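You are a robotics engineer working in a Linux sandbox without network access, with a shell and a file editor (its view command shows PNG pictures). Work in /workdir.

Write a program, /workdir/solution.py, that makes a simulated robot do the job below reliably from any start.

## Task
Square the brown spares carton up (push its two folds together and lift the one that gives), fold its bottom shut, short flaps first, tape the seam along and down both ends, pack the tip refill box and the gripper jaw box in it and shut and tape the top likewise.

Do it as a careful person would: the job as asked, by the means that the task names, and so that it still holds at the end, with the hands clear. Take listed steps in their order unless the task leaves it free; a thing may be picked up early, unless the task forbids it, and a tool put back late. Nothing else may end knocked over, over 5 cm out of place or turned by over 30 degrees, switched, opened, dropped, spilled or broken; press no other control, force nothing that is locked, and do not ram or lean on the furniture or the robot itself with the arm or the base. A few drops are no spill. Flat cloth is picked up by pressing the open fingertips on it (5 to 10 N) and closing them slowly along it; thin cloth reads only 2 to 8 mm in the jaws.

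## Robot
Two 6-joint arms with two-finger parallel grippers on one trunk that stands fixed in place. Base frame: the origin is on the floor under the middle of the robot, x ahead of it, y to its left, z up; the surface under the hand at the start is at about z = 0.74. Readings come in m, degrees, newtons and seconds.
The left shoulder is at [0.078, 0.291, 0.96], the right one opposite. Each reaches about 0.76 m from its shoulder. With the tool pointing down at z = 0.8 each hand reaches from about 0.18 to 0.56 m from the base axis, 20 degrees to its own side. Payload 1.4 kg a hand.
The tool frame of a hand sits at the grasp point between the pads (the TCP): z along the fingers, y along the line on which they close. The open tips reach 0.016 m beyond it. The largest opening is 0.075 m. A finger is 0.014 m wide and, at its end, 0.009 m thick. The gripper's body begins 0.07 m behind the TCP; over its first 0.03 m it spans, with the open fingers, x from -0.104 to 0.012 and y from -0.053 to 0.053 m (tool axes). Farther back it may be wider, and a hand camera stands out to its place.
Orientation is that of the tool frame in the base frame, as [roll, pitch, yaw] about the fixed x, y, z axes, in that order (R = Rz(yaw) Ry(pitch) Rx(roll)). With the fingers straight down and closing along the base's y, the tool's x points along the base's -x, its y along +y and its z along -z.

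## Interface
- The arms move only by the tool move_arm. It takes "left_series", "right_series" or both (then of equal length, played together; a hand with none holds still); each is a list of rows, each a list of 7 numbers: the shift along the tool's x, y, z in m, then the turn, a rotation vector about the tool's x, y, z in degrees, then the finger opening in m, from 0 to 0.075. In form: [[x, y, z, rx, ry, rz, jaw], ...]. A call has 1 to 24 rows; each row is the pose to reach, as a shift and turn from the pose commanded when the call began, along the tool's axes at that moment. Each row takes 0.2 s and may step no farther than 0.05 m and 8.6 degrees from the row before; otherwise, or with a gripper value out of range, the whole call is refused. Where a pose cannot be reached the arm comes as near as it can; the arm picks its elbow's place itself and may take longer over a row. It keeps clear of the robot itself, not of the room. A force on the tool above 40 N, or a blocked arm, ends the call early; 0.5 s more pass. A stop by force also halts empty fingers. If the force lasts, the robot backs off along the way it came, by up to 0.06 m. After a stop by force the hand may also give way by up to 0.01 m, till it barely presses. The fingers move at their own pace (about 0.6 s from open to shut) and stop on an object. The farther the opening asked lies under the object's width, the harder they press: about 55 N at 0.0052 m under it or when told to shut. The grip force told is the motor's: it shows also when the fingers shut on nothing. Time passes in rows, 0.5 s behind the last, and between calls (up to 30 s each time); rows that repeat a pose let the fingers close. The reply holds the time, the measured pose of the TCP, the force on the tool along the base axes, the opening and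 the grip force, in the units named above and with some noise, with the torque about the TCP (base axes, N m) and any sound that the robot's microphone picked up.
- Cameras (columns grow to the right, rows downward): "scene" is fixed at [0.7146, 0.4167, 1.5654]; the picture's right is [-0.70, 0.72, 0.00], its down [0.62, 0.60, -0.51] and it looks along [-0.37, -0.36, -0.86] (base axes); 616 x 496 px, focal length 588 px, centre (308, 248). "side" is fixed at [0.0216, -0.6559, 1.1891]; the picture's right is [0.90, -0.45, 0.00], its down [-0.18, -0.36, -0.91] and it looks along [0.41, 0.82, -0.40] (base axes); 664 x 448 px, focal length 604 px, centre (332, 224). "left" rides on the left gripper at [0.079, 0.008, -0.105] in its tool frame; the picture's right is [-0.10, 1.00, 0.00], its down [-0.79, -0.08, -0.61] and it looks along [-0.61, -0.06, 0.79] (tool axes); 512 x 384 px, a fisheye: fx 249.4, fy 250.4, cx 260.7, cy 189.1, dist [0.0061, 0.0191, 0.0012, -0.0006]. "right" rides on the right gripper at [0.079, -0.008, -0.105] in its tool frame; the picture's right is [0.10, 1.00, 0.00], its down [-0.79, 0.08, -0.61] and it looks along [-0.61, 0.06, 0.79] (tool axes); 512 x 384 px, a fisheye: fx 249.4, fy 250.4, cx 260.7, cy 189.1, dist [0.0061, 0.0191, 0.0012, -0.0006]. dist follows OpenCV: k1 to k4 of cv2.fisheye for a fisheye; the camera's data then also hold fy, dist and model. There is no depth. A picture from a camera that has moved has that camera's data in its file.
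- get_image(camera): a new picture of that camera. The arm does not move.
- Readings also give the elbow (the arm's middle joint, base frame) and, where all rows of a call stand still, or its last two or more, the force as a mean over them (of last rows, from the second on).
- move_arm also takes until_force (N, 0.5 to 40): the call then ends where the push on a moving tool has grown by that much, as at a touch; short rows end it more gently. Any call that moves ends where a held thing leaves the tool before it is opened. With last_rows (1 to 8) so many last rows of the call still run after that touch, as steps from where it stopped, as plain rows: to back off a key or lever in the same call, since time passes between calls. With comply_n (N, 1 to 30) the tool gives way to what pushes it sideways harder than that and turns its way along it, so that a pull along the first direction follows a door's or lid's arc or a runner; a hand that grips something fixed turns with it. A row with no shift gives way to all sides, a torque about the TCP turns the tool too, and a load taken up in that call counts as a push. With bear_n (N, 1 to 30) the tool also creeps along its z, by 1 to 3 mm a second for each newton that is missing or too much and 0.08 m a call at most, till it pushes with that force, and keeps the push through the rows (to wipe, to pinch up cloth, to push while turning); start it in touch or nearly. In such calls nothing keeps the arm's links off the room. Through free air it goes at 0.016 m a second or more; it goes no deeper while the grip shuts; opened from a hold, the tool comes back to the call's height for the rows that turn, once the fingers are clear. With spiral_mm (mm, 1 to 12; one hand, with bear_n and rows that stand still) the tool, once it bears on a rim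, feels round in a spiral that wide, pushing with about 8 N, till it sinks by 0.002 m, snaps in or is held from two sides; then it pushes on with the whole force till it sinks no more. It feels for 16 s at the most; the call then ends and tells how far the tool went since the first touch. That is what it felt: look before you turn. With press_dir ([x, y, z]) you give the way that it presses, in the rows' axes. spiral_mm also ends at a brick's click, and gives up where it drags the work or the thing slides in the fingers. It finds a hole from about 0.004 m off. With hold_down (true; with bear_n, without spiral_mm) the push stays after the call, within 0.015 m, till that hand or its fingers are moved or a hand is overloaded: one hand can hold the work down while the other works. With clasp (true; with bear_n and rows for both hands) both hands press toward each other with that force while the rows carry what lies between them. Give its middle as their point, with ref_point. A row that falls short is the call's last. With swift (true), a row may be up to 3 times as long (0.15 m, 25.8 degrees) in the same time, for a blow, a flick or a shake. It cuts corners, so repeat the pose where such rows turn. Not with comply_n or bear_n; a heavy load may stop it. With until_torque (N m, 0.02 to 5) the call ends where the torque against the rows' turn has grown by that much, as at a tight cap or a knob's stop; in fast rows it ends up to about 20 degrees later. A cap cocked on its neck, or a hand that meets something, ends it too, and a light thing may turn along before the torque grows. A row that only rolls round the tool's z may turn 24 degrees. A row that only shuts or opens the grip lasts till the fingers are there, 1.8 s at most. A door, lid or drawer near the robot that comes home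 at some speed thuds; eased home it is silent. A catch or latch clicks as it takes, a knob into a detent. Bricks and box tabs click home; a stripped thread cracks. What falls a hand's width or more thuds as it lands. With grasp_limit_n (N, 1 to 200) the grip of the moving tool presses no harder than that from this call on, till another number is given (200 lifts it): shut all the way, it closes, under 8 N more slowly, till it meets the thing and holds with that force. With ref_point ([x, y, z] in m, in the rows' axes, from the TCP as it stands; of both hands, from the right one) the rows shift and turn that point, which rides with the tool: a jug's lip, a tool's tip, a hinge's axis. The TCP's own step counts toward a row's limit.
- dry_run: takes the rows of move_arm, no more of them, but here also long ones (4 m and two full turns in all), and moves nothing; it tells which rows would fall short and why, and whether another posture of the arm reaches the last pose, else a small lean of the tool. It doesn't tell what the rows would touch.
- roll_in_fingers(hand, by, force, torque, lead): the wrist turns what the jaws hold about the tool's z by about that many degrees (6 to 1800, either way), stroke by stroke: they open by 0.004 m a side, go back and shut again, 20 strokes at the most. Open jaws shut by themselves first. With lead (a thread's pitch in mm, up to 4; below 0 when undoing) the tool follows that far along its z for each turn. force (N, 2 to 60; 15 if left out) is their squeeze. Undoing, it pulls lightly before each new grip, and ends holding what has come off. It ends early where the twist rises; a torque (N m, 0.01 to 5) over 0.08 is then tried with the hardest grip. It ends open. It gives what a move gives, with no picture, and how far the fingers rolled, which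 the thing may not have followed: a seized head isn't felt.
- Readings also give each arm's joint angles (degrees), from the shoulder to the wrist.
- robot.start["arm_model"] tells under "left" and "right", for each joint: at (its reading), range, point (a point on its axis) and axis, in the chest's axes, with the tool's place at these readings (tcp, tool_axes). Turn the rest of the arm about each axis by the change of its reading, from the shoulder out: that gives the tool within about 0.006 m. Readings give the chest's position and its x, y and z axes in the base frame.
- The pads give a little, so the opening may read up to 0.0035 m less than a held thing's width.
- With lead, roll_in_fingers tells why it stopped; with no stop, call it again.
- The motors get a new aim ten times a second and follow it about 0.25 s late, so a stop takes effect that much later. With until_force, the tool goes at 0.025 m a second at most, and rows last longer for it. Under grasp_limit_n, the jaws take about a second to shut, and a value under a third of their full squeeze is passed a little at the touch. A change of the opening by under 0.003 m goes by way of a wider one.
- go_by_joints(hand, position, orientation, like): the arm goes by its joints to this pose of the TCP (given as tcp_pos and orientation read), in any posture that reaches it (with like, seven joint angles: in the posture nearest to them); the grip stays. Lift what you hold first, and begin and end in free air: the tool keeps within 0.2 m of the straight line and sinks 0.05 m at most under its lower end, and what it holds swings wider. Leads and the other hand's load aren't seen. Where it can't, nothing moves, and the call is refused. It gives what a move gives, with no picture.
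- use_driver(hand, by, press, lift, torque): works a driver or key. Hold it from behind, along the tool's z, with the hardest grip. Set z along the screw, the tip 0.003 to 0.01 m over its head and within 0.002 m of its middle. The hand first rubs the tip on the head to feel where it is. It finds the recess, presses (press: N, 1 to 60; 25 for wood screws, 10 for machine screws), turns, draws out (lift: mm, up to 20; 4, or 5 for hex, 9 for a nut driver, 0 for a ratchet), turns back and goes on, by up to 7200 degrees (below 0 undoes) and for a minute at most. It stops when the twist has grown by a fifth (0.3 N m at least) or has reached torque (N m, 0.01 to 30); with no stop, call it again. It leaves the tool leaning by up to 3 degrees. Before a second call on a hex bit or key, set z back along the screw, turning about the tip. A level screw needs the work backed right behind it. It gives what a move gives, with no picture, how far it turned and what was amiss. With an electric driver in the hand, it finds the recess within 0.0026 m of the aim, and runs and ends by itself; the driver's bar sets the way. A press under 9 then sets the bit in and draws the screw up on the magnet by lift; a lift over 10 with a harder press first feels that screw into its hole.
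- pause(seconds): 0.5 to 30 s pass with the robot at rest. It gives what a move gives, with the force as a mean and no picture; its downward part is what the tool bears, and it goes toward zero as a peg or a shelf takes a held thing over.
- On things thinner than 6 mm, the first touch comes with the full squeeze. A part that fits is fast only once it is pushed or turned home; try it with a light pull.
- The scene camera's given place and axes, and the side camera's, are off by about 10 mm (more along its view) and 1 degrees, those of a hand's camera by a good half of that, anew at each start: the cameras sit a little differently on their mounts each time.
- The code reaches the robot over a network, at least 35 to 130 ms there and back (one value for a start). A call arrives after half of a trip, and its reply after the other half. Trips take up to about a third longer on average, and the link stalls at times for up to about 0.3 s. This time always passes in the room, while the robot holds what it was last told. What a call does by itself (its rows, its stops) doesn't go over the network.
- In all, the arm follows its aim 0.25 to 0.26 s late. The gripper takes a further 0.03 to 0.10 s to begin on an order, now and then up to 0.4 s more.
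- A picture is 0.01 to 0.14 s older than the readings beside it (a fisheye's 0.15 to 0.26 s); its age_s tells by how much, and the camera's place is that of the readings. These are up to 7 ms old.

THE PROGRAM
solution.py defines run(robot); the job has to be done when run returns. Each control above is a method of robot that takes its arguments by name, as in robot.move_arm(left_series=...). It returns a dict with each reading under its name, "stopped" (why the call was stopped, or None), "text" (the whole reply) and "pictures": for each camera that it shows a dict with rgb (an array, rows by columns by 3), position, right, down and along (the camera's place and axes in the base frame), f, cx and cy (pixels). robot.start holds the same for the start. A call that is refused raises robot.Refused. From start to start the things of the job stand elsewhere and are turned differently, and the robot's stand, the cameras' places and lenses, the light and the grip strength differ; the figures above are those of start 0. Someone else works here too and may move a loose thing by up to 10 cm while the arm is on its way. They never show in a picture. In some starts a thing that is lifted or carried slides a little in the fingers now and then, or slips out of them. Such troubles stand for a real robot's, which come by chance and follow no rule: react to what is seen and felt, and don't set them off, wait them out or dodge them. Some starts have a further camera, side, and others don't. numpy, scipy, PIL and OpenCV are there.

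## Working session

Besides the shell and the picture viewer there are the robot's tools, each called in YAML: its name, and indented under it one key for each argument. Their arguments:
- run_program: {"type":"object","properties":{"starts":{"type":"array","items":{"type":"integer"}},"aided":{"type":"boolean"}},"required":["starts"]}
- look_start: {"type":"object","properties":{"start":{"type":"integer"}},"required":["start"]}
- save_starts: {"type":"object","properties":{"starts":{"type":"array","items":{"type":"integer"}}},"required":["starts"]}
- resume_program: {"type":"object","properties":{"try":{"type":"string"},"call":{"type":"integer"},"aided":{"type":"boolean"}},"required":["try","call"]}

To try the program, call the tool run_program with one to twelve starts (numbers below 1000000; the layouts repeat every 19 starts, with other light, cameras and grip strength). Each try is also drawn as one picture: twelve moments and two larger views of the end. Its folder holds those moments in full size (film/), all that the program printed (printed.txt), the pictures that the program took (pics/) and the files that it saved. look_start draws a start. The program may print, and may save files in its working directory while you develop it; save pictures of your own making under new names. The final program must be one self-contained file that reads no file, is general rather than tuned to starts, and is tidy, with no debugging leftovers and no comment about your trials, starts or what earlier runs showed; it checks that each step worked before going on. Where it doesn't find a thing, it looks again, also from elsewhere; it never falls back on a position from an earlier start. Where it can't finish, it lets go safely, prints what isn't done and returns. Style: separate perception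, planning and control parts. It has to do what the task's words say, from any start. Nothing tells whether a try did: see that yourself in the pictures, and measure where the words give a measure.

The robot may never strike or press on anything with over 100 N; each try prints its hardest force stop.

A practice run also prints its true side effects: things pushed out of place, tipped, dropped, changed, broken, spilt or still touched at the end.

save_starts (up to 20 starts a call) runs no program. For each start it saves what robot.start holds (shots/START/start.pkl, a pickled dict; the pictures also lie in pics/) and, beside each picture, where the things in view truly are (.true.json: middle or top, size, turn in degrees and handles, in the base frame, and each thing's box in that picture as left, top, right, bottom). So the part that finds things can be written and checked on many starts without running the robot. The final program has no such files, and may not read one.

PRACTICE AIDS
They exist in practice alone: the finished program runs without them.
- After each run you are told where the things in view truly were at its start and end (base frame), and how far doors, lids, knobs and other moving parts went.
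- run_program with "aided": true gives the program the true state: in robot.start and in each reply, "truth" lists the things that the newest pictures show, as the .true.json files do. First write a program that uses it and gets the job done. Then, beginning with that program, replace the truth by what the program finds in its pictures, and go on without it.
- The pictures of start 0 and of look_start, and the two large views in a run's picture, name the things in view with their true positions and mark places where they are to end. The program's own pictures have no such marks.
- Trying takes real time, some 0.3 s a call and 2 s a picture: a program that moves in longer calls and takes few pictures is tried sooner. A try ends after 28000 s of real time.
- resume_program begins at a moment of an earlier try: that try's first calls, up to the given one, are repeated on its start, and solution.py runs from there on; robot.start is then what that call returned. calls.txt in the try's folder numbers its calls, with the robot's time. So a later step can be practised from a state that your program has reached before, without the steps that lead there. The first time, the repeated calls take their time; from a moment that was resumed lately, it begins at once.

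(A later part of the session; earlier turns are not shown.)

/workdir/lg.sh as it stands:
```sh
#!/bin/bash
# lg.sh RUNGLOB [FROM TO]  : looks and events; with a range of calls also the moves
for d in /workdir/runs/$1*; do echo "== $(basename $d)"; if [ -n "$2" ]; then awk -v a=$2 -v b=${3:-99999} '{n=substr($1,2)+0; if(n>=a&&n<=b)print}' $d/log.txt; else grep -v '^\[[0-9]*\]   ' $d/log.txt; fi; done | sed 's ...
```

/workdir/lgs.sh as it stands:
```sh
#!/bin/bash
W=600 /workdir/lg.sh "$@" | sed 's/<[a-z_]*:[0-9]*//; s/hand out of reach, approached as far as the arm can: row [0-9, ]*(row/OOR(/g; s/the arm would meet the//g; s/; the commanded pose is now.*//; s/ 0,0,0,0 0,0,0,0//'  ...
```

View /workdir/runs/065_start7/film.png

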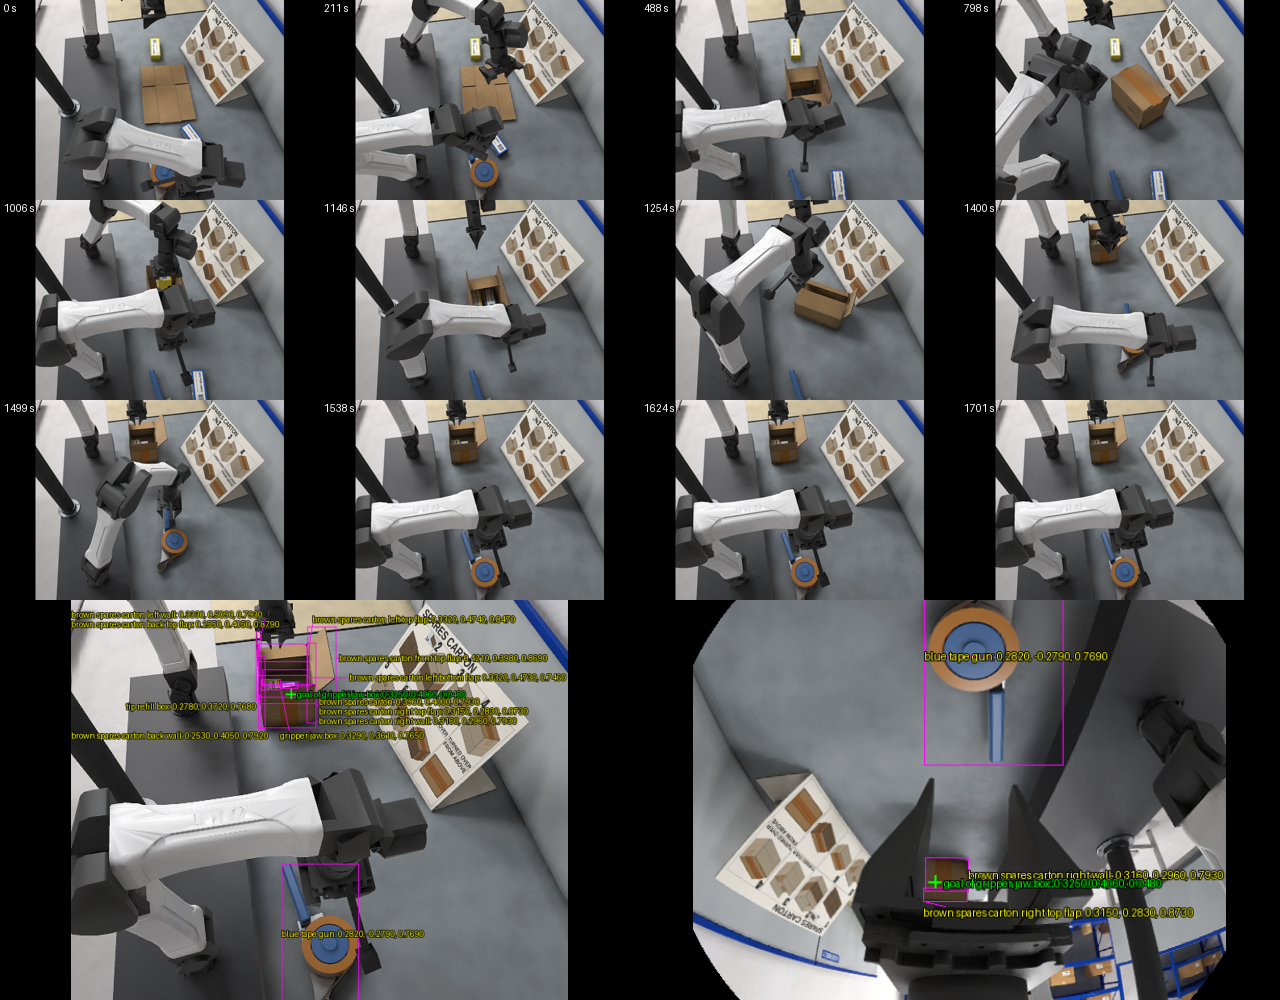

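```bash
cd /workdir; C=190 ./lgs.sh 065_start7 625 705 | grep -v "view:\|approach" | cut -c1-175
```

```text
== 065_start7
[628] L60 confirm:82 carton seen 135/225 s4.4 1s [425 -34 795] y-34 up1.0 w91 1,97,5,72 90,97,90,99 err [3 -2 2] 0.3 truew93 1,-19,1,80 90,90,90,90
[629] bend_front_flap:527 l e[-2 2 2] w65 F[-2 2 4] r e[1 -2 -2] w0 F[-2 -2 -1] | [422 -32 793] y-33 r0 p0 w93 1,-19,1,89
[630] bend_front_flap:528 l e[2 -1 3] w65 F[-4 2 4] r e[2 0 1] w0 F[-2 0 0] | [425 -34 793] y-34 r0 p0 w93 1,-19,1,88
[631] bend_front_flap:528 l e[4 -3 5] w65 F[-4 3 4] r e[1 1 2] w0 F[1 0 -1] 
[632] bend_front_flap:528 l e[3 -4 5] w65 F[-3 2 5] r e[1 2 2] w0 F[1 0 0] 
[633] bend_front_flap:529 l e[4 -1 4] w54 F[-1 2 2] r e[-1 -2 -3] w0 F[-2 -3 1] | [425 -34 793] y-34 r0 p0 w93 3,-19,2,90
[634] bend_front_flap:530 l e[2 -3 4] w54 F[-2 2 1] r e[-2 -3 -6] w0 F[1 -2 5] | [425 -34 793] y-34 r0 p0 w93 90,-19,2,90
[636] bend_front_flap:532 l e[2 -3 4] w54 F[-3 2 3] r e[0 2 1] w0 F[1 2 0] | [425 -34 793] y-34 r0 p0 w93 51,-19,2,91
[637] bend_front_flap:534 l e[4 -3 5] w66 F[0 0 -1] | [426 -34 793] y-34 r0 p0 w93 51,-19,-1,85
[642] L61 find:69 carton seen 185/238 s2.3 3s [431 -35 795] y-34 up1.0 w92 52,97,2,72 90,97,90,99 err [5 0 2] 0.5 truew93 51,-19,-1,85 90,90,90,90
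[651] L62 confirm:82 carton seen 181/221 s1.9 1s [426 -37 795] y-34 up1.0 w92 53,97,1,72 90,97,90,99 err [1 -3 2] 0.6 truew93 51,-19,-1,85 90,90,90,90
[652] bend_back_flap:543 l e[1 2 -5] w0 F[3 0 0] r e[1 -2 1] w0 F[-4 -3 3] | [429 -31 793] y-35 r0 p0 w93 51,-19,1,85
[653] bend_back_flap:544 l e[8 9 -4] w0 F[1 0 8] r e[1 -1 1] w0 F[-3 -4 3] | [430 -31 792] y-35 r-0 p0 w92 51,-19,88,90
[655] bend_back_flap:547 l e[-1 0 -3] w0 F[0 0 -1] r e[-2 0 -1] w0 F[1 1 0] | [431 -31 792] y-35 r-0 p0 w92 51,-19,51,88
[660] L63 find:69 carton seen 185/248 s2.4 18s [436 -32 795] y-35 up1.0 w91 55,97,61,83 90,97,90,99 err [5 -1 2] 0.5 truew92 51,-19,51,88 90,90,90,90
[661] go:142 l e[-5 0 1] w0 F[0 0 1] 
[662] go:142 r e[1 -1 1] w50 F[2 0 0] | [430 -31 792] y-35 r-0 p0 w92 51,-19,51,88
[666] L64 confirm:82 tape gun seen 77/84 s3.5 0s [238 -592 769] y-1 err [5 -5 0] 1.4
[667] pick:151 r e[-8 -1 -2] w50 F[0 0 0] 
[668] pick:154 r e[0 -2 0] w50 F[1 0 -2] 
[669] pick:155 r e[1 -1 0] w22 F[-1 0 0] 
[670] pick:160 r e[6 1 1] w22 F[0 1 -5] 
[671] go:142 r e[3 -1 -9] w22 F[3 0 -4] | [431 -31 792] y-35 r-0 p0 w92 51,-19,51,88
[672] tape:572 r e[2 0 -2] w22 F[1 0 -3] 
[673] L65 measure_grasp:166 grasp 11/29 [0. 0. 0. 0. 0. 0.]
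[680] L66 confirm:82 carton seen 56/81 s3.0 0s [429 -33 795] y-35 up1.0 w92 59,97,61,83 90,97,90,99 err [-2 -2 2] 0.4 truew92 51,-19,51,88 90,90,90,90
[681] tape:577 l e[-6 6 -5] w37 F[1 0 19] | [430 -29 792] y-35 r0 p0 w92 91,-19,90,92
[684] L67 confirm:82 carton seen 62/67 s2.9 1s [426 -30 795] y-34 up1.0 w91 90,97,90,83 90,97,90,99 err [-4 0 2] 0.6 truew92 91,-19,90,95 90,90,90,90
[685] tape:582 r e[2 -2 2] w22 F[0 -1 -2] | [430 -29 792] y-35 r0 p0 w92 91,-19,90,96
[686] tape:583 r e[5 0 -2] w22 F[6 -3 -6] heard: rip | [430 -29 792] y-35 r-0 p0 w92 91,-16,90,96
[687] tape:584 r e[5 -1 0] w22 F[6 -3 -6] heard: rip | [430 -29 792] y-35 r-0 p0 w92 91,-15,90,96
[688] tape:587 r e[38 -39 -26] w22 F[8 -5 -4] | [429 -29 792] y-35 r0 p0 w92 91,-13,90,97
[689] tape:590 l e[-4 6 -2] w37 F[-4 3 8] | [430 -29 792] y-35 r0 p0 w92 90,-13,90,91
[690] tape:591 l e[-6 -4 -4] w37 F[1 -2 1] heard: rip | [379 56 792] y-55 r-0 p0 w92 54,-13,48,88
[691] tape:592 l e[-35 -26 34] w7 F[-10 1 4] | [344 -80 882] y2 r-5 p-60 w92 53,2,-46,86
[693] tape:593 r e[48 -44 9] w22 F[15 -8 4] | [281 3 860] y-26 r0 p-68 w91 52,-7,-63,95
[694] tape:594 l e[-42 23 9] w11 F[-6 16 12] | [258 2 859] y-58 r-5 p-71 w91 52,-7,-89,86
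[695] tape:595 l e[-47 27 -21] w5 F[-5 10 15] | [271 16 867] y-108 r-42 p-71 w91 52,-7,-122,86
[696] tape:596 r e[56 -69 54] w22 F[4 -8 8] | [262 31 868] y-114 r-36 p-68 w91 52,-7,-131,90
[697] tape:598 r e[57 -67 77] w22 F[-2 -16 21] | [264 34 867] y-115 r-36 p-66 w93 52,-7,-133,89
[698] tape:601 r e[60 -67 65] w22 F[4 -8 9] | [275 23 868] y-122 r-49 p-68 w93 52,-7,-139,89
[699] tape:601 r e[57 -65 51] w22 F[1 -9 5] | [279 17 868] y-124 r-55 p-68 w93 52,-7,-139,89
[700] tape:601 r e[54 -55 40] w22 F[2 -6 2] 
[701] tape:605 r e[72 -67 55] w22 F[14 -13 5] | [269 24 868] y-116 r-44 p-68 w93 52,-7,-132,89
[702] tape:606 l e[-34 23 -32] w5 F[-3 7 -7] | [266 32 864] y-101 r-31 p-72 w93 52,-7,-121,89
[704] tape:607 l e[39 -26 3] w13 F[7 -10 -3] | [270 254 892] y-52 r9 p-16 w93 -29,-9,-14,79
[705] tape:608 r e[2 -2 -4] w22 F[-1 -1 -5] | [293 354 864] y-91 r47 p-23 w93 8,-21,-46,79
```

```bash
cd /workdir; C=190 ./lgs.sh 065_start7 575 625 | grep -v "view:\|approach\|swing:" | cut -c1-175;  C=190 ./lgs.sh 065_start7 240 275 | grep -v "view:\|approach\|swing:" | cut -c1-175
```

```text
== 065_start7
[579] L55 find:69 carton seen 317/361 s2.0 2s [365 1 795] y-92 up1.0 w93 -0,9,1,-22 90,97,90,99 err [2 -1 1] 0.3 truew93 1,-26,-1,-22 90,90,90,90
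[579] STEP fold the top shut and tape it 1111s cpu 277
[587] L56 confirm:82 carton seen 204/234 s1.9 1s [365 -1 795] y-92 up1.0 w92 -0,13,1,-25 90,97,90,99 err [1 -2 1] 0.6 truew93 1,-30,-1,-22 90,90,90,90
[588] fold_short_flaps:510 l e[-1 1 -2] w0 F[3 1 0] r e[-3 2 9] w0 F[-2 -2 7] | [363 2 793] y-92 r-0 p-0 w93 1,-6,-1,-20
[590] fold_short_flaps:511 l e[2 -6 5] w0 F[-1 -3 4] r e[-9 -8 -2] w0 F[0 6 6] | [361 -5 793] y-92 r-0 p0 w93 1,-23,-1,133
[592] fold_short_flaps:513 l e[2 -1 1] w0 F[0 0 -1] r e[1 2 0] w0 F[0 1 0] | [361 -5 793] y-92 r-0 p0 w93 1,-19,-1,80
[597] L57 find:69 carton seen 267/327 s1.9 4s [360 -7 795] y-92 up1.0 w92 0,97,1,71 90,97,90,99 err [-1 -2 2] 0.5 truew93 1,-19,-1,80 90,90,90,90
[605] L58 confirm:82 carton seen 165/218 s2.2 1s [361 -5 795] y-92 up1.0 w93 1,97,-0,73 90,97,90,99 err [0 1 2] 0.2 truew93 1,-19,-1,80 90,90,90,90
[621] L59 find:69 carton seen 205/251 s2.3 1s [424 -33 795] y-33 up1.0 w92 3,97,4,73 90,97,90,99 err [2 -2 2] 0.5 truew93 1,-19,1,80 90,90,90,90
== 065_start7
[243] L20 confirm:82 carton seen 183/219 s2.0 1s [359 -2 862] y-92 up1.0 w89 1,-3,2,4 0,0,0,0 err [2 -2 1] 0.1 truew89 0,-0,0,0 1,-0,0,0
[244] fold_short_flaps:510 l e[-1 3 -1] w0 F[3 2 0] r e[0 -1 0] w0 F[2 1 1] | [357 -2 861] y-92 r-0 p0 w89 0,0,0,1
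[246] fold_short_flaps:511 l e[-2 -2 0] w0 F[0 -8 6] r e[-3 1 -1] w0 F[0 7 5] | [361 -2 861] y-92 r0 p-0 w89 0,160,0,160
[248] fold_short_flaps:513 l e[-1 1 2] w0 F[0 -1 0] r e[-1 0 1] w0 F[0 0 -1] | [359 -2 861] y-92 r-0 p-0 w89 0,95,0,95
[253] L21 find:69 carton seen 310/408 s1.9 38s [361 -5 862] y-92 up1.0 w89 -0,55,1,90 0,0,0,0 err [2 -2 1] 0.5 truew89 0,95,0,95 -1,-0,1,0
[253] INTERRUPTED fold_short_flaps:515 a short flap sprang back
[255] back_off:224 l e[1 0 4] w0 F[0 0 -1] r e[-6 -1 -1] w0 F[0 0 0] 
[263] L22 confirm:82 carton seen 195/244 s1.8 1s [362 -3 862] y-92 up1.0 w88 -0,64,-0,90 0,0,0,0 err [3 -1 1] 0.4 truew89 0,95,0,95 -1,-0,1,0
[264] fold_short_flaps:510 l e[-6 0 -1] w0 F[1 0 1] r e[-1 -2 -2] w0 F[1 0 0] 
[265] fold_short_flaps:511 l e[-3 -1 -2] w0 F[1 -8 8] r e[-3 2 0] w0 F[0 7 7] | [362 -2 861] y-92 r0 p0 w89 0,160,0,160
[267] fold_short_flaps:513 l e[3 -1 3] w0 F[0 0 0] r e[1 2 2] w0 F[-1 0 -1] | [361 -2 861] y-92 r-0 p0 w89 0,97,0,97
[272] L23 find:69 carton seen 257/342 s1.9 5s [362 -4 862] y-92 up1.0 w89 -0,97,1,99 0,0,0,0 err [1 -2 1] 0.6 truew89 0,97,0,97 -1,-0,1,0
```

```bash
cd /workdir; wc -l s/*; cat s/f_job.py
```

```text
   108 s/a_geometry.py
   311 s/b_models.py
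   478 s/c_perception.py
   386 s/d_planning.py
   219 s/e_control.py
   738 s/f_job.py
  2240 total


# ======================================================================================================
# The job
# ======================================================================================================

CARTON, GUN, LEAFLET = 'carton', 'tape gun', 'leaflet'
REFILLS, JAWS = 'tip refill box', 'gripper jaw box'
WHOLE_TABLE = ((0.18, 0.9), (-0.7, 0.7))
HAUNTS = {CARTON: (WHOLE_TABLE, 60), LEAFLET: (((0.58, 0.85), (-0.3, 0.3)), 30)}    # where to search, and how far turned


class Failed(Exception):
    """The job can't be finished."""


def near(T, place, shift=0.025, turn=7):
    return length((T - place)[:2, 3]) < shift and abs(wrapped(yaw_of(T) - yaw_of(place))) < turn


class Workplace:
    """Keeps track of the things on the table by looking, and picks and places them."""

    def __init__(self, robot):
        self.rig = Rig(robot)
        self.arms = self.rig.arms
        self.cameras = Cameras(robot, self.arms)
        self.things, self.doubts, self.alarms, self.homes, self.unseen = {}, {}, {}, {}, UNSEEN

    # -------------------------------------------------------------------------------------- knowing

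    def others(self, *names):
        """All things but the named ones, where they are now."""
        for arm in self.arms.values():
            if arm.load:
                self.things[arm.load.name] = self.things[arm.load.name].at(arm.T @ inv(arm.load.grasp), resting=False)
        return [thing for name, thing in self.things.items() if name not in names]

    def space(self, *names):
        """What the arms have to keep off; the named things and those in the hands don't count."""
        held = [arm.load.name for arm in self.arms.values() if arm.load]
        return Space(self.unseen + solids_of(self.others(*names, *held)))

    def expect(self, *guesses):
        """Notes how a thing may end up, the likeliest way first."""
        self.doubts[guesses[0].name] = [*guesses, self.things[guesses[0].name]]
        self.things[guesses[0].name] = guesses[0]

    def view(self, spots, choice=0, bearings=None):
        """Pictures from the scene camera and from the hands, each at a viewpoint for its spot."""
        space, aims = self.space(), {hand: at_rest(hand).T for hand in HANDS}
        for hand, spot in spots.items():
            other = self.arms[OTHER[hand]]
            other_arm = other.spheres(other.kinematics.solve(aims[other.name], RELAXED)[0], whole=True)
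            views = viewpoints(self.arms[hand], np.asarray(spot), space, other_arm, self.cameras.mounts['scene'][:3, 3], bearings)
            if views:
                aims[hand] = views[choice % len(views)]
        self.rig.travel(space, **aims)
        return [self.cameras.take(name) for name in ('scene', *spots)]

    def find(self, name, hands=HANDS, pictures=()):
        """Looks for a thing from more and more viewpoints, where it is expected and else all over the table."""
        guesses, pictures = self.doubts.get(name, [self.things[name]]), list(pictures)
        spot = guesses[0].T[:3, 3]
        for choice in range(4):
            if choice or not pictures:
                wide = Y * 0.12 * max(choice - 1, 0)
                pictures += self.view({hand: spot + SIDE[hand] * wide for hand in hands}, choice)
            thing, verdict = locate(pictures, guesses, self.others(name), *HAUNTS.get(name, [WHOLE_TABLE]))
            if verdict == 'seen':
                self.doubts.pop(name, None)
                self.things[name] = thing
                return thing
        raise Failed(f'the {name} is nowhere to be seen')

    def confirm(self, name, leeway=0.012):
        """Makes sure, from where the cameras stand, that a thing hasn't moved.

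        If it seems gone from a place where it seemed gone before and then was found, they merely see it badly.
        """
        thing, alarm = self.things[name], self.alarms.pop(name, None)
        seen, verdict = locate([self.cameras.take(camera) for camera in ('scene', *HANDS)], [thing], self.others(name))
        self.things[name] = seen
        if verdict == 'lost' and not (alarm is not None and near(thing.T, alarm, leeway)):
            self.alarms[name] = thing.T
        if name in self.alarms or not near(seen.T, thing.T, leeway):
            self.expect(seen)
            raise Interrupted(f'the {name} has moved')
        return seen

    def calibrate(self):
        """Finds the carton, and learns from it how the arms and the cameras differ from what they read."""
        self.things.setdefault(CARTON, Carton().laid(FLAT_PLACE, 2))
        self.find(CARTON, pictures=[self.cameras.take(name) for name in ('scene', *HANDS)])
        carton, space, sightings, scene = self.find(CARTON), self.space(), [], None
        for hand, arm in self.arms.items():
            self.rig.travel(space, **{OTHER[hand]: at_rest(OTHER[hand])})
            pictures = []
            for T in calibration_poses(arm, self.arms[OTHER[hand]], carton.T[:3, 3], space):
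                self.rig.travel(space, **{hand: Aim(T, jaw=JAW_OPEN)})
                pictures.append(self.cameras.take(hand))
                sightings.append(sight(pictures[-1], carton, hand, arm.q))
                scene = scene or sight(self.cameras.take('scene'), carton, 'scene')
            sightings.append(self.cameras.sight_fingers(hand, pictures))
        if apart(self.find(CARTON).T, carton.T)[0] > 0.008:
            raise Interrupted('the carton has moved')
        sightings = [seen for seen in [*sightings, scene] if seen]
        sighted = [seen.camera for seen in sightings]
        if min(map(sighted.count, HANDS)) < 6:
            raise Interrupted('the hands saw too little of the carton')
        offsets, mounts, self.things[CARTON] = calibrate(
            {hand: arm.kinematics for hand, arm in self.arms.items()}, self.cameras.mounts, sightings, carton)
        self.cameras.adopt(mounts, sighted)
        for hand, arm in self.arms.items():
            arm.set_offsets(offsets[hand])

    def survey(self):
        """Finds the other things."""
        pictures = []
        for x, y in ((0.4, 0.42), (0.6, 0.18)):
            pictures += self.view({hand: (x, y * SIDE[hand], TABLE) for hand in HANDS})
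        for thing, x, y in ((leaflet(), 0.7, 0), (tape_gun(), 0.35, -0.4),
                            (Box(REFILLS, (0.135, 0.052, 0.042), 'yellow'), 0.5, 0.3),
                            (Box(JAWS, (0.125, 0.05, 0.036), 'blue'), 0.5, -0.3)):
            self.things[thing.name] = thing.at(shifted(thing.T, [x, y, 0]))
            try:
                self.find(thing.name, pictures=pictures)
            except Failed:
                del self.things[thing.name]
                if thing.name != LEAFLET:
                    raise
        self.unseen = []

    # -------------------------------------------------------------------------------------- handling

    def hand_for(self, name):
        holders = [hand for hand, arm in self.arms.items() if arm.load and arm.load.name == name]
        return holders[0] if holders else 'left' if name != GUN and self.things[name].T[1, 3] > 0 else 'right'

    def go(self, hand, aim):
        """Takes one hand somewhere through free air, and the other out of its way."""
        self.rig.travel(self.space(), **{OTHER[hand]: at_rest(OTHER[hand]), hand: aim})

    def pick(self, hand, thing, grasp):
        """Takes a thing off the table with a grasp, which is the tool's pose in the thing's axes."""
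        arm, rig, grip = self.arms[hand], self.rig, thing.grip
        self.things[thing.name] = thing
        self.go(hand, Aim(shifted(thing.T @ grasp, 0.06 * Z), jaw=grip.width + 0.028))
        T = self.confirm(thing.name, 0.015).T @ grasp
        self.expect(self.things[thing.name])
        rig.move(**{hand: [shifted(T, 0.04 * Z), T]}, speed=0.07)
        if arm.error()[2] > 0.008:
            raise Interrupted(f'the fingers met the {thing.name}')
        rig.settle(hand)
        rig.move(**{hand: Aim(jaw=0)}, rows=8, grasp_limit_n=grip.force)
        if abs(arm.width - grip.width) > 0.007:
            raise Interrupted(f'the grasp of the {thing.name} failed')
        arm.load = Load(thing.name, grasp, grip, self.things[thing.name])
        self.homes.setdefault(thing.name, arm.load.origin)
        rig.move(**{hand: shifted(T, 0.05 * Z)}, speed=0.1)
        del self.doubts[thing.name]

    def measure_grasp(self, hand):
        """Looks at what a hand holds, which may have slid in the fingers."""
        arm, mount = self.arms[hand], self.cameras.mounts[hand]
        grasp = seen_grasp(self.cameras.take(hand), mount, self.things[arm.load.name], arm.load.grasp)
        arm.load = arm.load._replace(grasp=grasp)
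        return grasp

    def release(self, hand, jaw):
        arm = self.arms[hand]
        arm.load = None
        self.rig.move(**{hand: Aim()})
        self.rig.move(**{hand: Aim(jaw=jaw)}, rows=5, grasp_limit_n=200)

    def put(self, hand, thing):
        """Sets what a hand holds down on the table as this thing lies."""
        arm, rig = self.arms[hand], self.rig
        T = thing.T @ arm.load.grasp
        self.go(hand, shifted(T, 0.05 * Z))
        rig.move(**{hand: shifted(T, 0.015 * Z)}, speed=0.08)
        rig.settle(hand)
        rig.move(**{hand: T}, speed=0.03)
        self.expect(thing)
        self.release(hand, thing.grip.width + 0.025)
        rig.move(**{hand: shifted(T, 0.08 * Z)}, speed=0.1)
        self.find(thing.name, [hand], [self.cameras.take(name) for name in ('scene', hand)])

    def free_place(self, thing, grasp, taken, suits=lambda place: True):
        """The nearest place for a thing that is clear of the polygons taken and of the other things."""
        arm, space = self.arms[self.hand_for(thing.name)], self.space(thing.name)
        taken = taken + [(footprint(other), 0.02) for other in self.others(thing.name)]
        for place in parking_places(thing, taken, (0, 15, -15) if thing.name == GUN else range(-90, 91, 30)):
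            if grasp_comfort(arm, place, grasp, space) > 8 and suits(place):
                return place
        raise Failed(f'there is no room for the {thing.name}')

    def shift(self, name, taken, suits=lambda place: True):
        """Sets a thing elsewhere; the gun is turned as it first lay."""
        hand = self.hand_for(name)
        ease, thing, grasp = best_grasp(self.arms[hand], moving_grasps(self.things[name]), self.space(name))
        if ease < 0:
            raise Failed(f'the {name} is out of reach')
        place = self.free_place(self.homes.get(GUN, thing) if name == GUN else thing, grasp, taken, suits)
        self.pick(hand, thing, grasp)
        self.put(hand, place)

    def put_back(self, hand, taken=()):
        """Sets what a hand holds down near where it was taken."""
        load = self.arms[hand].load
        if load:
            self.put(hand, self.free_place(load.origin, load.grasp, list(taken)))

    def back_off(self):
        """Takes the pressure off and draws the hands back from what they touch; notes what has slipped from them."""
        self.rig.pause(1)
        for hand, arm in self.arms.items():
            if arm.load and arm.width < arm.load.grip.width / 2:
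                self.others()
                self.expect(*self.things[arm.load.name].fallen())
                arm.load = None
            if not arm.load and arm.jaw < arm.width - 0.002:
                self.release(hand, arm.width + 0.015)
        self.rig.move(Aim(), Aim(), speed=0.08)
        for hand, arm in self.arms.items():
            if self.space().gaps(arm.spheres(arm.q)).min() < 0.025:
                self.rig.move(**{hand: shifted(arm.aim, 0.03 * Z - 0.03 * arm.aim[:3, 2])}, speed=0.08)

    def attempt(self, step, tries=6):
        """Does a step. Where it is interrupted, it backs off, looks anew and goes on from what it sees."""
        for number in range(tries):
            try:
                if number:
                    self.back_off()
                    for name in list(self.doubts):
                        self.find(name, [hand for hand, arm in self.arms.items() if not arm.load])
                return step()
            except Interrupted as interruption:
                reason = interruption
        raise Failed(reason)


class Job(Workplace):
    """The steps of the job. Each begins from what was last seen, so that it can be done again."""

    def __init__(self, robot):
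        super().__init__(robot)
        self.pushes, self.strip_laid, self.packed = 0, False, []

    @property
    def carton(self):
        return self.things[CARTON]

    def steps(self):
        return [('find the carton', self.calibrate), ('find the other things', self.survey),
                ('square the carton up', self.square_up), ('stand it on its top', lambda: self.stand(1)),
                ('fold its bottom shut and tape it', self.close_end), ('turn the carton over', self.turn_over),
                (f'pack the {REFILLS}', lambda: self.pack(REFILLS, -0.025, -0.018, 6)),
                ('push it to one side', self.push_aside),
                (f'pack the {JAWS}', lambda: self.pack(JAWS, -0.02, 0.025, -11)),
                ('fold the top shut and tape it', self.close_end), ('take the hands away', self.withdraw)]

    def approach(self, left, right):
        """Takes the hands, emptied, next to the carton and makes sure that it is still there."""
        for hand, aim in zip(HANDS, (left, right)):
            if aim is not None:
                self.put_back(hand, [(WORK_AREA, 0)])
        self.rig.travel(self.space(), left, right)
        self.rig.settle(*HANDS)
        self.confirm(CARTON)

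    def view_ends(self, choice=0):
        """Low, close pictures of both ends of the standing carton."""
        spots = {hand: apply(self.carton.rim(), [-SIDE[hand] * LONG / 2, 0, -0.02]) for hand in HANDS}
        return self.view(spots, choice, CLOSE_BEARINGS)

    def withdraw(self):
        self.rig.travel(self.space(), *map(at_rest, HANDS))

    # -------------------------------------------------------------------------------------- squaring up

    def make_room(self):
        """Sets aside what lies where the hands and the carton will pass."""
        taken = [(WORK_AREA, 0), (footprint(self.carton, self.carton.laid(FLAT_PLACE, 2)), 0.03)]
        for name in (REFILLS, JAWS, GUN):
            if any(clearance(footprint(self.things[name]), polygon) < gap - 0.012 for polygon, gap in taken):
                self.shift(name, taken)

    def square_up(self):
        self.make_room()
        for _ in range(3):
            if self.carton.angles['wall'] < 10 and not near(self.carton.footing(), FLAT_PLACE, 0.018, 5):
                self.drag()
        if self.carton.angles['wall'] < 70:
            self.push_folds()
        if self.carton.angles['wall'] < 70:
            raise Interrupted('the carton did not open')
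< truncated lines 306-453 >
...   """Brings the carton before the robot. While both its ends are open, its walls give way easily."""
        for _ in range(3):
            if abs(self.carton.angles['wall'] - 90) < 4:
                return self.bring(FOLDING_PLACE)
            self.bring(FOLDING_PLACE, 0.05, 9)
            self.true_up(FOLDING_PLACE)
        raise Interrupted('the carton does not stay square')

    def true_up(self, goal):
        """Takes the open carton by its long flaps and slides it to a place with its walls square."""
        start, wall, rig = self.carton.rim(), self.carton.angles['wall'], self.rig
        end = shifted(goal, (start[2, 3] - TABLE) * Z)

        def aims(share, height, jaw):
            return [pinching(between(start, end, share), hand, height, jaw, wall + share * (91 - wall)) for hand in HANDS]

        self.approach(*aims(0, 0.05, 0.055))
        self.expect(self.carton.at(goal, angles={'wall': 90}))
        rig.move(*aims(0, 0, 0.055), speed=0.08)
        rig.move(*aims(0, 0, 0), rows=5)
        rig.move_both([aims(share, 0.003, 0) for share in (0.3, 0.6, 1)], speed=0.06, turn=3)
        rig.move(*aims(1, 0, 0.05), rows=4)
        rig.move(*aims(1, 0.05, 0.05))
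        self.find(CARTON)

    def turn_over(self):
        self.stand(-1)
        self.things[CARTON] = self.carton.renamed()

    # -------------------------------------------------------------------------------------- shutting an end

    def close_end(self):
        if not self.strip_laid:
            self.fold_flaps()
            self.tape()
        self.stow_gun()
        self.check_tape()

    def fold_flaps(self):
        if self.carton.flap('front') < 25 and min(map(self.carton.flap, HANDS)) < 70:
            self.set_square()
            self.fold_short_flaps()
        place = taping_place([self.things[LEAFLET]] if LEAFLET in self.things else [])
        for _ in range(3):
            if self.carton.flap('back') < 25 and not near(self.carton.T, place, 0.011, 3):
                self.swing(place)
        self.bring(place, 0.02, 5)
        if self.carton.flap('front') < 40:
            self.bend_front_flap()
        if self.carton.flap('back') < 40:
            self.bend_back_flap()

    def fold_short_flaps(self):
        """Folds the short flaps far in, since they spring back by two fifths; boxes inside stop the left one early."""
        rim, rig = self.carton.rim(), self.rig
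        first = {hand: self.carton.flap(hand) for hand in HANDS}
        last = {'left': 140 if self.packed else 165, 'right': 165}

        def aims(angle, push=0, gap=0.0):
            return [on_short_flap(rim, hand, np.clip(angle, first[hand], last[hand]), push, gap) for hand in HANDS]

        start = int(min(first.values()))
        self.approach(*aims(start, 0, 0.03))
        self.expect(*(self.carton.folded(left=left, right=right) for left, right in (
            (0.6 * last['left'], 97), (50, 97), (90, 50), (50, 50))))
        rig.move(*aims(start), speed=0.05)
        rig.move_both([aims(angle, 2) for angle in range(start + 15, 151, 15)] + [aims(160, 3), aims(165, 5)], speed=0.05)
        rig.pause(5)
        rig.move_both([aims(120), aims(90), aims(70), aims(70, 0, 0.03)], speed=0.08)
        if min(map(self.find(CARTON, pictures=self.view_ends()).flap, HANDS)) < 70:
            raise Interrupted('a short flap sprang back')

    def bend_front_flap(self):
        """Folds the front flap down once, while the left hand steadies the carton and keeps the short flap under."""
        rim, rig, first = self.carton.rim(), self.rig, self.carton.flap('front')
        angles = np.linspace(first, 88, 7)

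        def steady(pull=0):
            return astride_back_flap(rim, 0.0475, 0.003, 0.053, pull)

        self.approach(astride_back_flap(rim, 0.058, 0.10, 0.065), on_long_flap(rim, 'front', first, gap=0.03))
        self.expect(self.carton.folded(front=51), self.carton.folded(front=25))
        rig.move(astride_back_flap(rim, 0.058, 0.003, 0.065), on_long_flap(rim, 'front', first, gap=0.02), speed=0.08)
        rig.settle(*HANDS)
        rig.move(steady(), on_long_flap(rim, 'front', first), speed=0.04)
        rig.move([steady(6 * cos(a)) for a in angles], [on_long_flap(rim, 'front', a, 6) for a in angles], speed=0.04)
        rig.pause(4)
        rig.move([steady(1), steady()], [on_long_flap(rim, 'front', *place) for place in ((70, 3), (50, 0), (45, 0, 0.02))],
                 speed=0.06)
        rig.move([astride_back_flap(rim, 0.055, height, 0.065) for height in (0.003, 0.095)])
        if self.find(CARTON).flap('front') < 40:
            raise Interrupted('the front flap sprang back')

    def bend_back_flap(self):
        rim, rig, first = self.carton.rim(), self.rig, self.carton.flap('back')
        angles = np.linspace(first, 88, 7)
        self.approach(on_long_flap(rim, 'back', first, gap=0.02), against_front_wall(rim, 0.02))
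        self.expect(self.carton.folded(back=51), self.carton.folded(back=25))
        rig.move(on_long_flap(rim, 'back', first), against_front_wall(rim, 0), speed=0.04)
        rig.move([on_long_flap(rim, 'back', a, 6) for a in angles], [against_front_wall(rim, 0, 6 * cos(a)) for a in angles],
                 speed=0.04)
        rig.pause(4)
        rig.move([on_long_flap(rim, 'back', *place) for place in ((70, 3), (50, 0), (45, 0, 0.03))],
                 [against_front_wall(rim, *place) for place in ((0, 1), (0, 0), (0.04, 0))], speed=0.06)
        if self.find(CARTON).flap('back') < 40:
            raise Interrupted('the back flap sprang back')

    def on_seam(self, along, height, lean, forward=0.0, upward=0.0):
        """The right hand's aim for a place of the gun's roller and a force on it."""
        rim, grasp = self.carton.rim(), self.arms['right'].load.grasp
        return Aim(gun_on_seam(rim, along, height, lean) @ grasp, upward * Z - forward * rim[:3, 0], at=inv(grasp)[:3, 3])

    def take_gun(self):
        """Takes the gun as taping needs it held; where it lies badly for that, it is first laid anew."""
        def ease(gun):
            return grasp_comfort(self.arms['right'], gun, gun_grasp(), self.space(GUN))

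        if not self.arms['right'].load:
            if ease(self.things[GUN]) < 2:
                self.shift(GUN, [], lambda place: ease(place) > 8)
            self.pick('right', self.things[GUN], gun_grasp())

    def tape(self):
        """Holds the long flaps shut and lays one strip up the right wall, along the seam and down the left wall."""
        rig, gun = self.rig, self.on_seam
        self.take_gun()
        self.go('right', gun(0.145, 0.04, -8))
        rig.move(right=gun(0.145, 0.03, -8), speed=0.04)
        self.measure_grasp('right')
        rim = self.carton.rim()
        self.approach(on_both_flaps(rim, 50, height=0.03), None)
        self.expect(self.carton.folded(front=90, back=90))
        rig.move([on_both_flaps(rim, angle, 15 * sin(angle) * (angle > 50)) for angle in range(50, 91, 10)], speed=0.04)
        self.confirm(CARTON)
        rim, wall = self.carton.rim(), LONG / 2 + BOARD + ROLLER
        for push in (5.5, 7, 8.5):
            rig.heard()
            rig.move(right=[gun(0.138, -0.01, -8), gun(0.135, -0.046, -8)], speed=0.06)
            rig.move(right=[gun(wall, -0.045, -8), gun(wall, -0.042, -8, push)], speed=0.04, hold=3)
            rig.move(right=gun(wall, -0.012, -8, push, 1), speed=0.03)
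            if 'rip' in rig.heard():
                break
        rig.move(right=[gun(wall, -0.008, -8, 2, 1), gun(wall, 0.02, -8, 0, 1), gun(0.10, 0.02, -8),
                        gun(0.098, ROLLER, -8, 1, -8), gun(0.03, ROLLER, -18, 1.5, -8)], speed=0.04)
        held = self.arms['left'].aim
        rig.move(Aim(), speed=0.04)
        rig.move([shifted(held, rim[:3, :3] @ step) for step in ([-0.01, 0, 0.03], [-0.03, 0.08, 0.03])])
        rig.move(beside_seam(rim, -0.04, 0.095, 0.025), by_joints=True)
        rig.move(right=[gun(-0.04, ROLLER, 18, 1.5, -8), gun(-0.09, ROLLER, 47, 1.5, -8)], speed=0.04)
        rig.move([beside_seam(rim, -0.02, 0.055, 0.015), beside_seam(rim, -0.02, 0.043)], speed=0.08)
        rig.move(beside_seam(rim, -0.02, 0.043, press=15), speed=0.04)
        rig.move(right=[gun(-0.105, ROLLER, 47, 1.5, -7), gun(-0.108, ROLLER, 47, 1, -1), gun(-0.13, 0.01, 47, 1),
                        gun(-0.13, -0.014, 47), gun(-wall, -0.014, 47), gun(-wall, -0.014, 47, -5.5)], speed=0.04, hold=2)
        rig.move(right=gun(-wall, -0.042, 47, -5.5, -1), speed=0.03)
        rig.heard()
        for lean in (38, 30, 20):
            rig.move(right=gun(-wall, -0.042, lean, -4), speed=0.04)
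            if 'snap' in rig.heard():
                break
        self.strip_laid = True
        rig.move(right=[gun(-wall, -0.042, lean), gun(-0.136, -0.04, lean), gun(-0.138, -0.04, 35)], speed=0.06)
        rig.move([Aim(), shifted(self.arms['left'].aim, [-0.01, 0.01, 0.02])], speed=0.06)
        rig.travel(self.space(), at_rest('left'))
        rig.move(right=[gun(-0.138, 0.04, 30), gun(-0.05, 0.07, 0)], speed=0.1)

    def stow_gun(self):
        """Lays the gun where it was, or, while there is work to do, as near as leaves room for that."""
        place = self.free_place(self.homes[GUN], gun_grasp(), [] if self.packed else [(WORK_AREA, 0)])
        if self.arms['right'].load or not near(self.things[GUN].T, place.T, 0.03, 20):
            self.take_gun()
            self.put('right', place)
        if not near(self.things[GUN].T, place.T, 0.03, 20):
            raise Interrupted('the gun does not lie where it was put')

    def check_tape(self):
        """Looks whether the flaps stay shut and tape lies along the seam and down both ends."""
        pictures = []
        self.expect(self.carton.folded(front=90, back=90), self.carton.folded(front=51, back=51))
        for choice in range(3):
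            pictures += self.view_ends(choice)
            shares = taped_shares(pictures, self.find(CARTON, pictures=pictures), self.others(CARTON))
            if (shares > 0.65).all():
                break
        self.strip_laid = False
        if min(self.carton.flap('front'), self.carton.flap('back')) < 80 or (shares <= 0.65).any():
            raise Interrupted('the tape did not take everywhere')

    # -------------------------------------------------------------------------------------- packing

    def splay(self):
        """Bends the short flaps outward, to make way for the hands."""
        rim, rig = self.carton.rim(), self.rig

        def aims(*place, **more):
            return [in_short_flap(rim, hand, *place, **more) for hand in HANDS]

        self.approach(*aims(0, gap=0.012, height=0.05))
        self.expect(self.carton.folded(left=-26, right=-26))
        rig.move(*aims(0, gap=0.012))
        rig.move_both([aims(angle, 3) for angle in (10, 25, 40, 55)], speed=0.04)
        rig.pause(4)
        rig.move_both([aims(25), aims(0), aims(0, height=0.06)], speed=0.06)
        if max(map(self.find(CARTON).flap, HANDS)) > -12:
            raise Interrupted('a short flap sprang back')

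    def open_wide(self):
        self.bring(FOLDING_PLACE)
        if max(map(self.carton.flap, HANDS)) > -12:
            self.splay()

    def take_box(self, name, along):
        """Takes a box as the carton needs it held; one that lies badly for that is first set elsewhere."""
        def grasp_of(box):
            hand = self.hand_for(name)
            return best_grasp(self.arms[hand], packing_grasps(box, hand, along), self.space(name))

        def suits(place):
            return all(grasp_of(place.nudged({axis: off}))[0] > 6 for axis, off in product('xy', (0.012, -0.012)))

        if grasp_of(self.things[name])[0] < 3:
            self.shift(name, [], suits)
        ease, box, grasp = grasp_of(self.things[name])
        if ease < 0:
            raise Interrupted(f'the {name} is out of reach')
        self.pick(self.hand_for(name), box, grasp)

    def pack(self, name, along, across, tilt):
        """Lays a box along one long wall; it goes in tilted, so that the hand keeps clear of that wall."""
        if name in self.packed:
            return
        self.open_wide()
        hand, rig = self.hand_for(name), self.rig
        if not self.arms[hand].load:
            self.take_box(name, along)

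        def inside(share, height, lean=0.0):
            pitch = np.interp(height, (0.12, 0.19), (0, 12))
            return in_carton(self.carton, self.things[name], hand, along, share * across, height, lean * tilt, pitch)

        self.go(hand, inside(0.3, 0.2) @ self.arms[hand].load.grasp)
        grasp = self.measure_grasp(hand)
        self.confirm(CARTON)
        rig.move(**{hand: [inside(0.3, 0.19) @ grasp, inside(0.4, 0.12, 0.3) @ grasp]}, speed=0.06)
        rig.settle(hand)
        rig.move(**{hand: [inside(0.75, 0.05, 1) @ grasp, inside(1, 0.002, 1) @ grasp]}, speed=0.04)
        self.things[name] = box = self.things[name].at(inside(1, 0))
        self.release(hand, box.size[1] + 0.006)
        rig.move(**{hand: [inside(0.75, 0.03, 1) @ grasp, inside(0.2, 0.10) @ grasp, inside(0, 0.17) @ grasp]}, speed=0.06)
        if not shows_inside(self.cameras.take(hand), self.carton, box):
            self.expect(*box.fallen())
            raise Interrupted(f'the {name} is not in the carton')
        self.packed.append(name)
        self.expect(self.carton)
        self.find(CARTON)

    def push_aside(self):
        """Slides the first box against the near wall, which leaves room for the second and the fingers."""
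        self.open_wide()
        self.approach(beside_box(self.carton, 'left', 0.008, 0.185, 0, pitch=10), at_rest('right'))

        def tips(*place, **more):
            return beside_box(self.carton, 'left', *place, **more)

        self.rig.move([tips(0.015, 0.1, -6), tips(0.025, 0.055, -10)], speed=0.08)
        self.rig.settle('left')
        self.rig.move([tips(0.025, 0.016, -10), tips(0.01, 0.016, -3), tips(-0.007, 0.016, 0)], speed=0.03)
        self.rig.move([tips(0.003, 0.02, 0), tips(0.003, 0.12, 0), tips(0.003, 0.185, 0, pitch=10)], speed=0.08)
        self.expect(self.carton)
        self.find(CARTON)

    # -------------------------------------------------------------------------------------- giving up

    def let_go(self):
        """Sets down what the hands hold and takes them away, as far as that can be done."""
        try:
            self.back_off()
            for hand in HANDS:
                self.put_back(hand)
            self.withdraw()
        except (Interrupted, Failed) as reason:
            print(f'The hands could not be cleared: {reason}.')


def run(robot):
    job = Job(robot)
    steps = job.steps()
    for number, (_, step) in enumerate(steps):
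        try:
            job.attempt(step)
        except Failed as reason:
            job.let_go()
            print(f'Gave up: {reason}. Not done: {"; ".join(text for text, _ in steps[number:])}.')
            return
    print('The carton is packed, shut and taped.')
```

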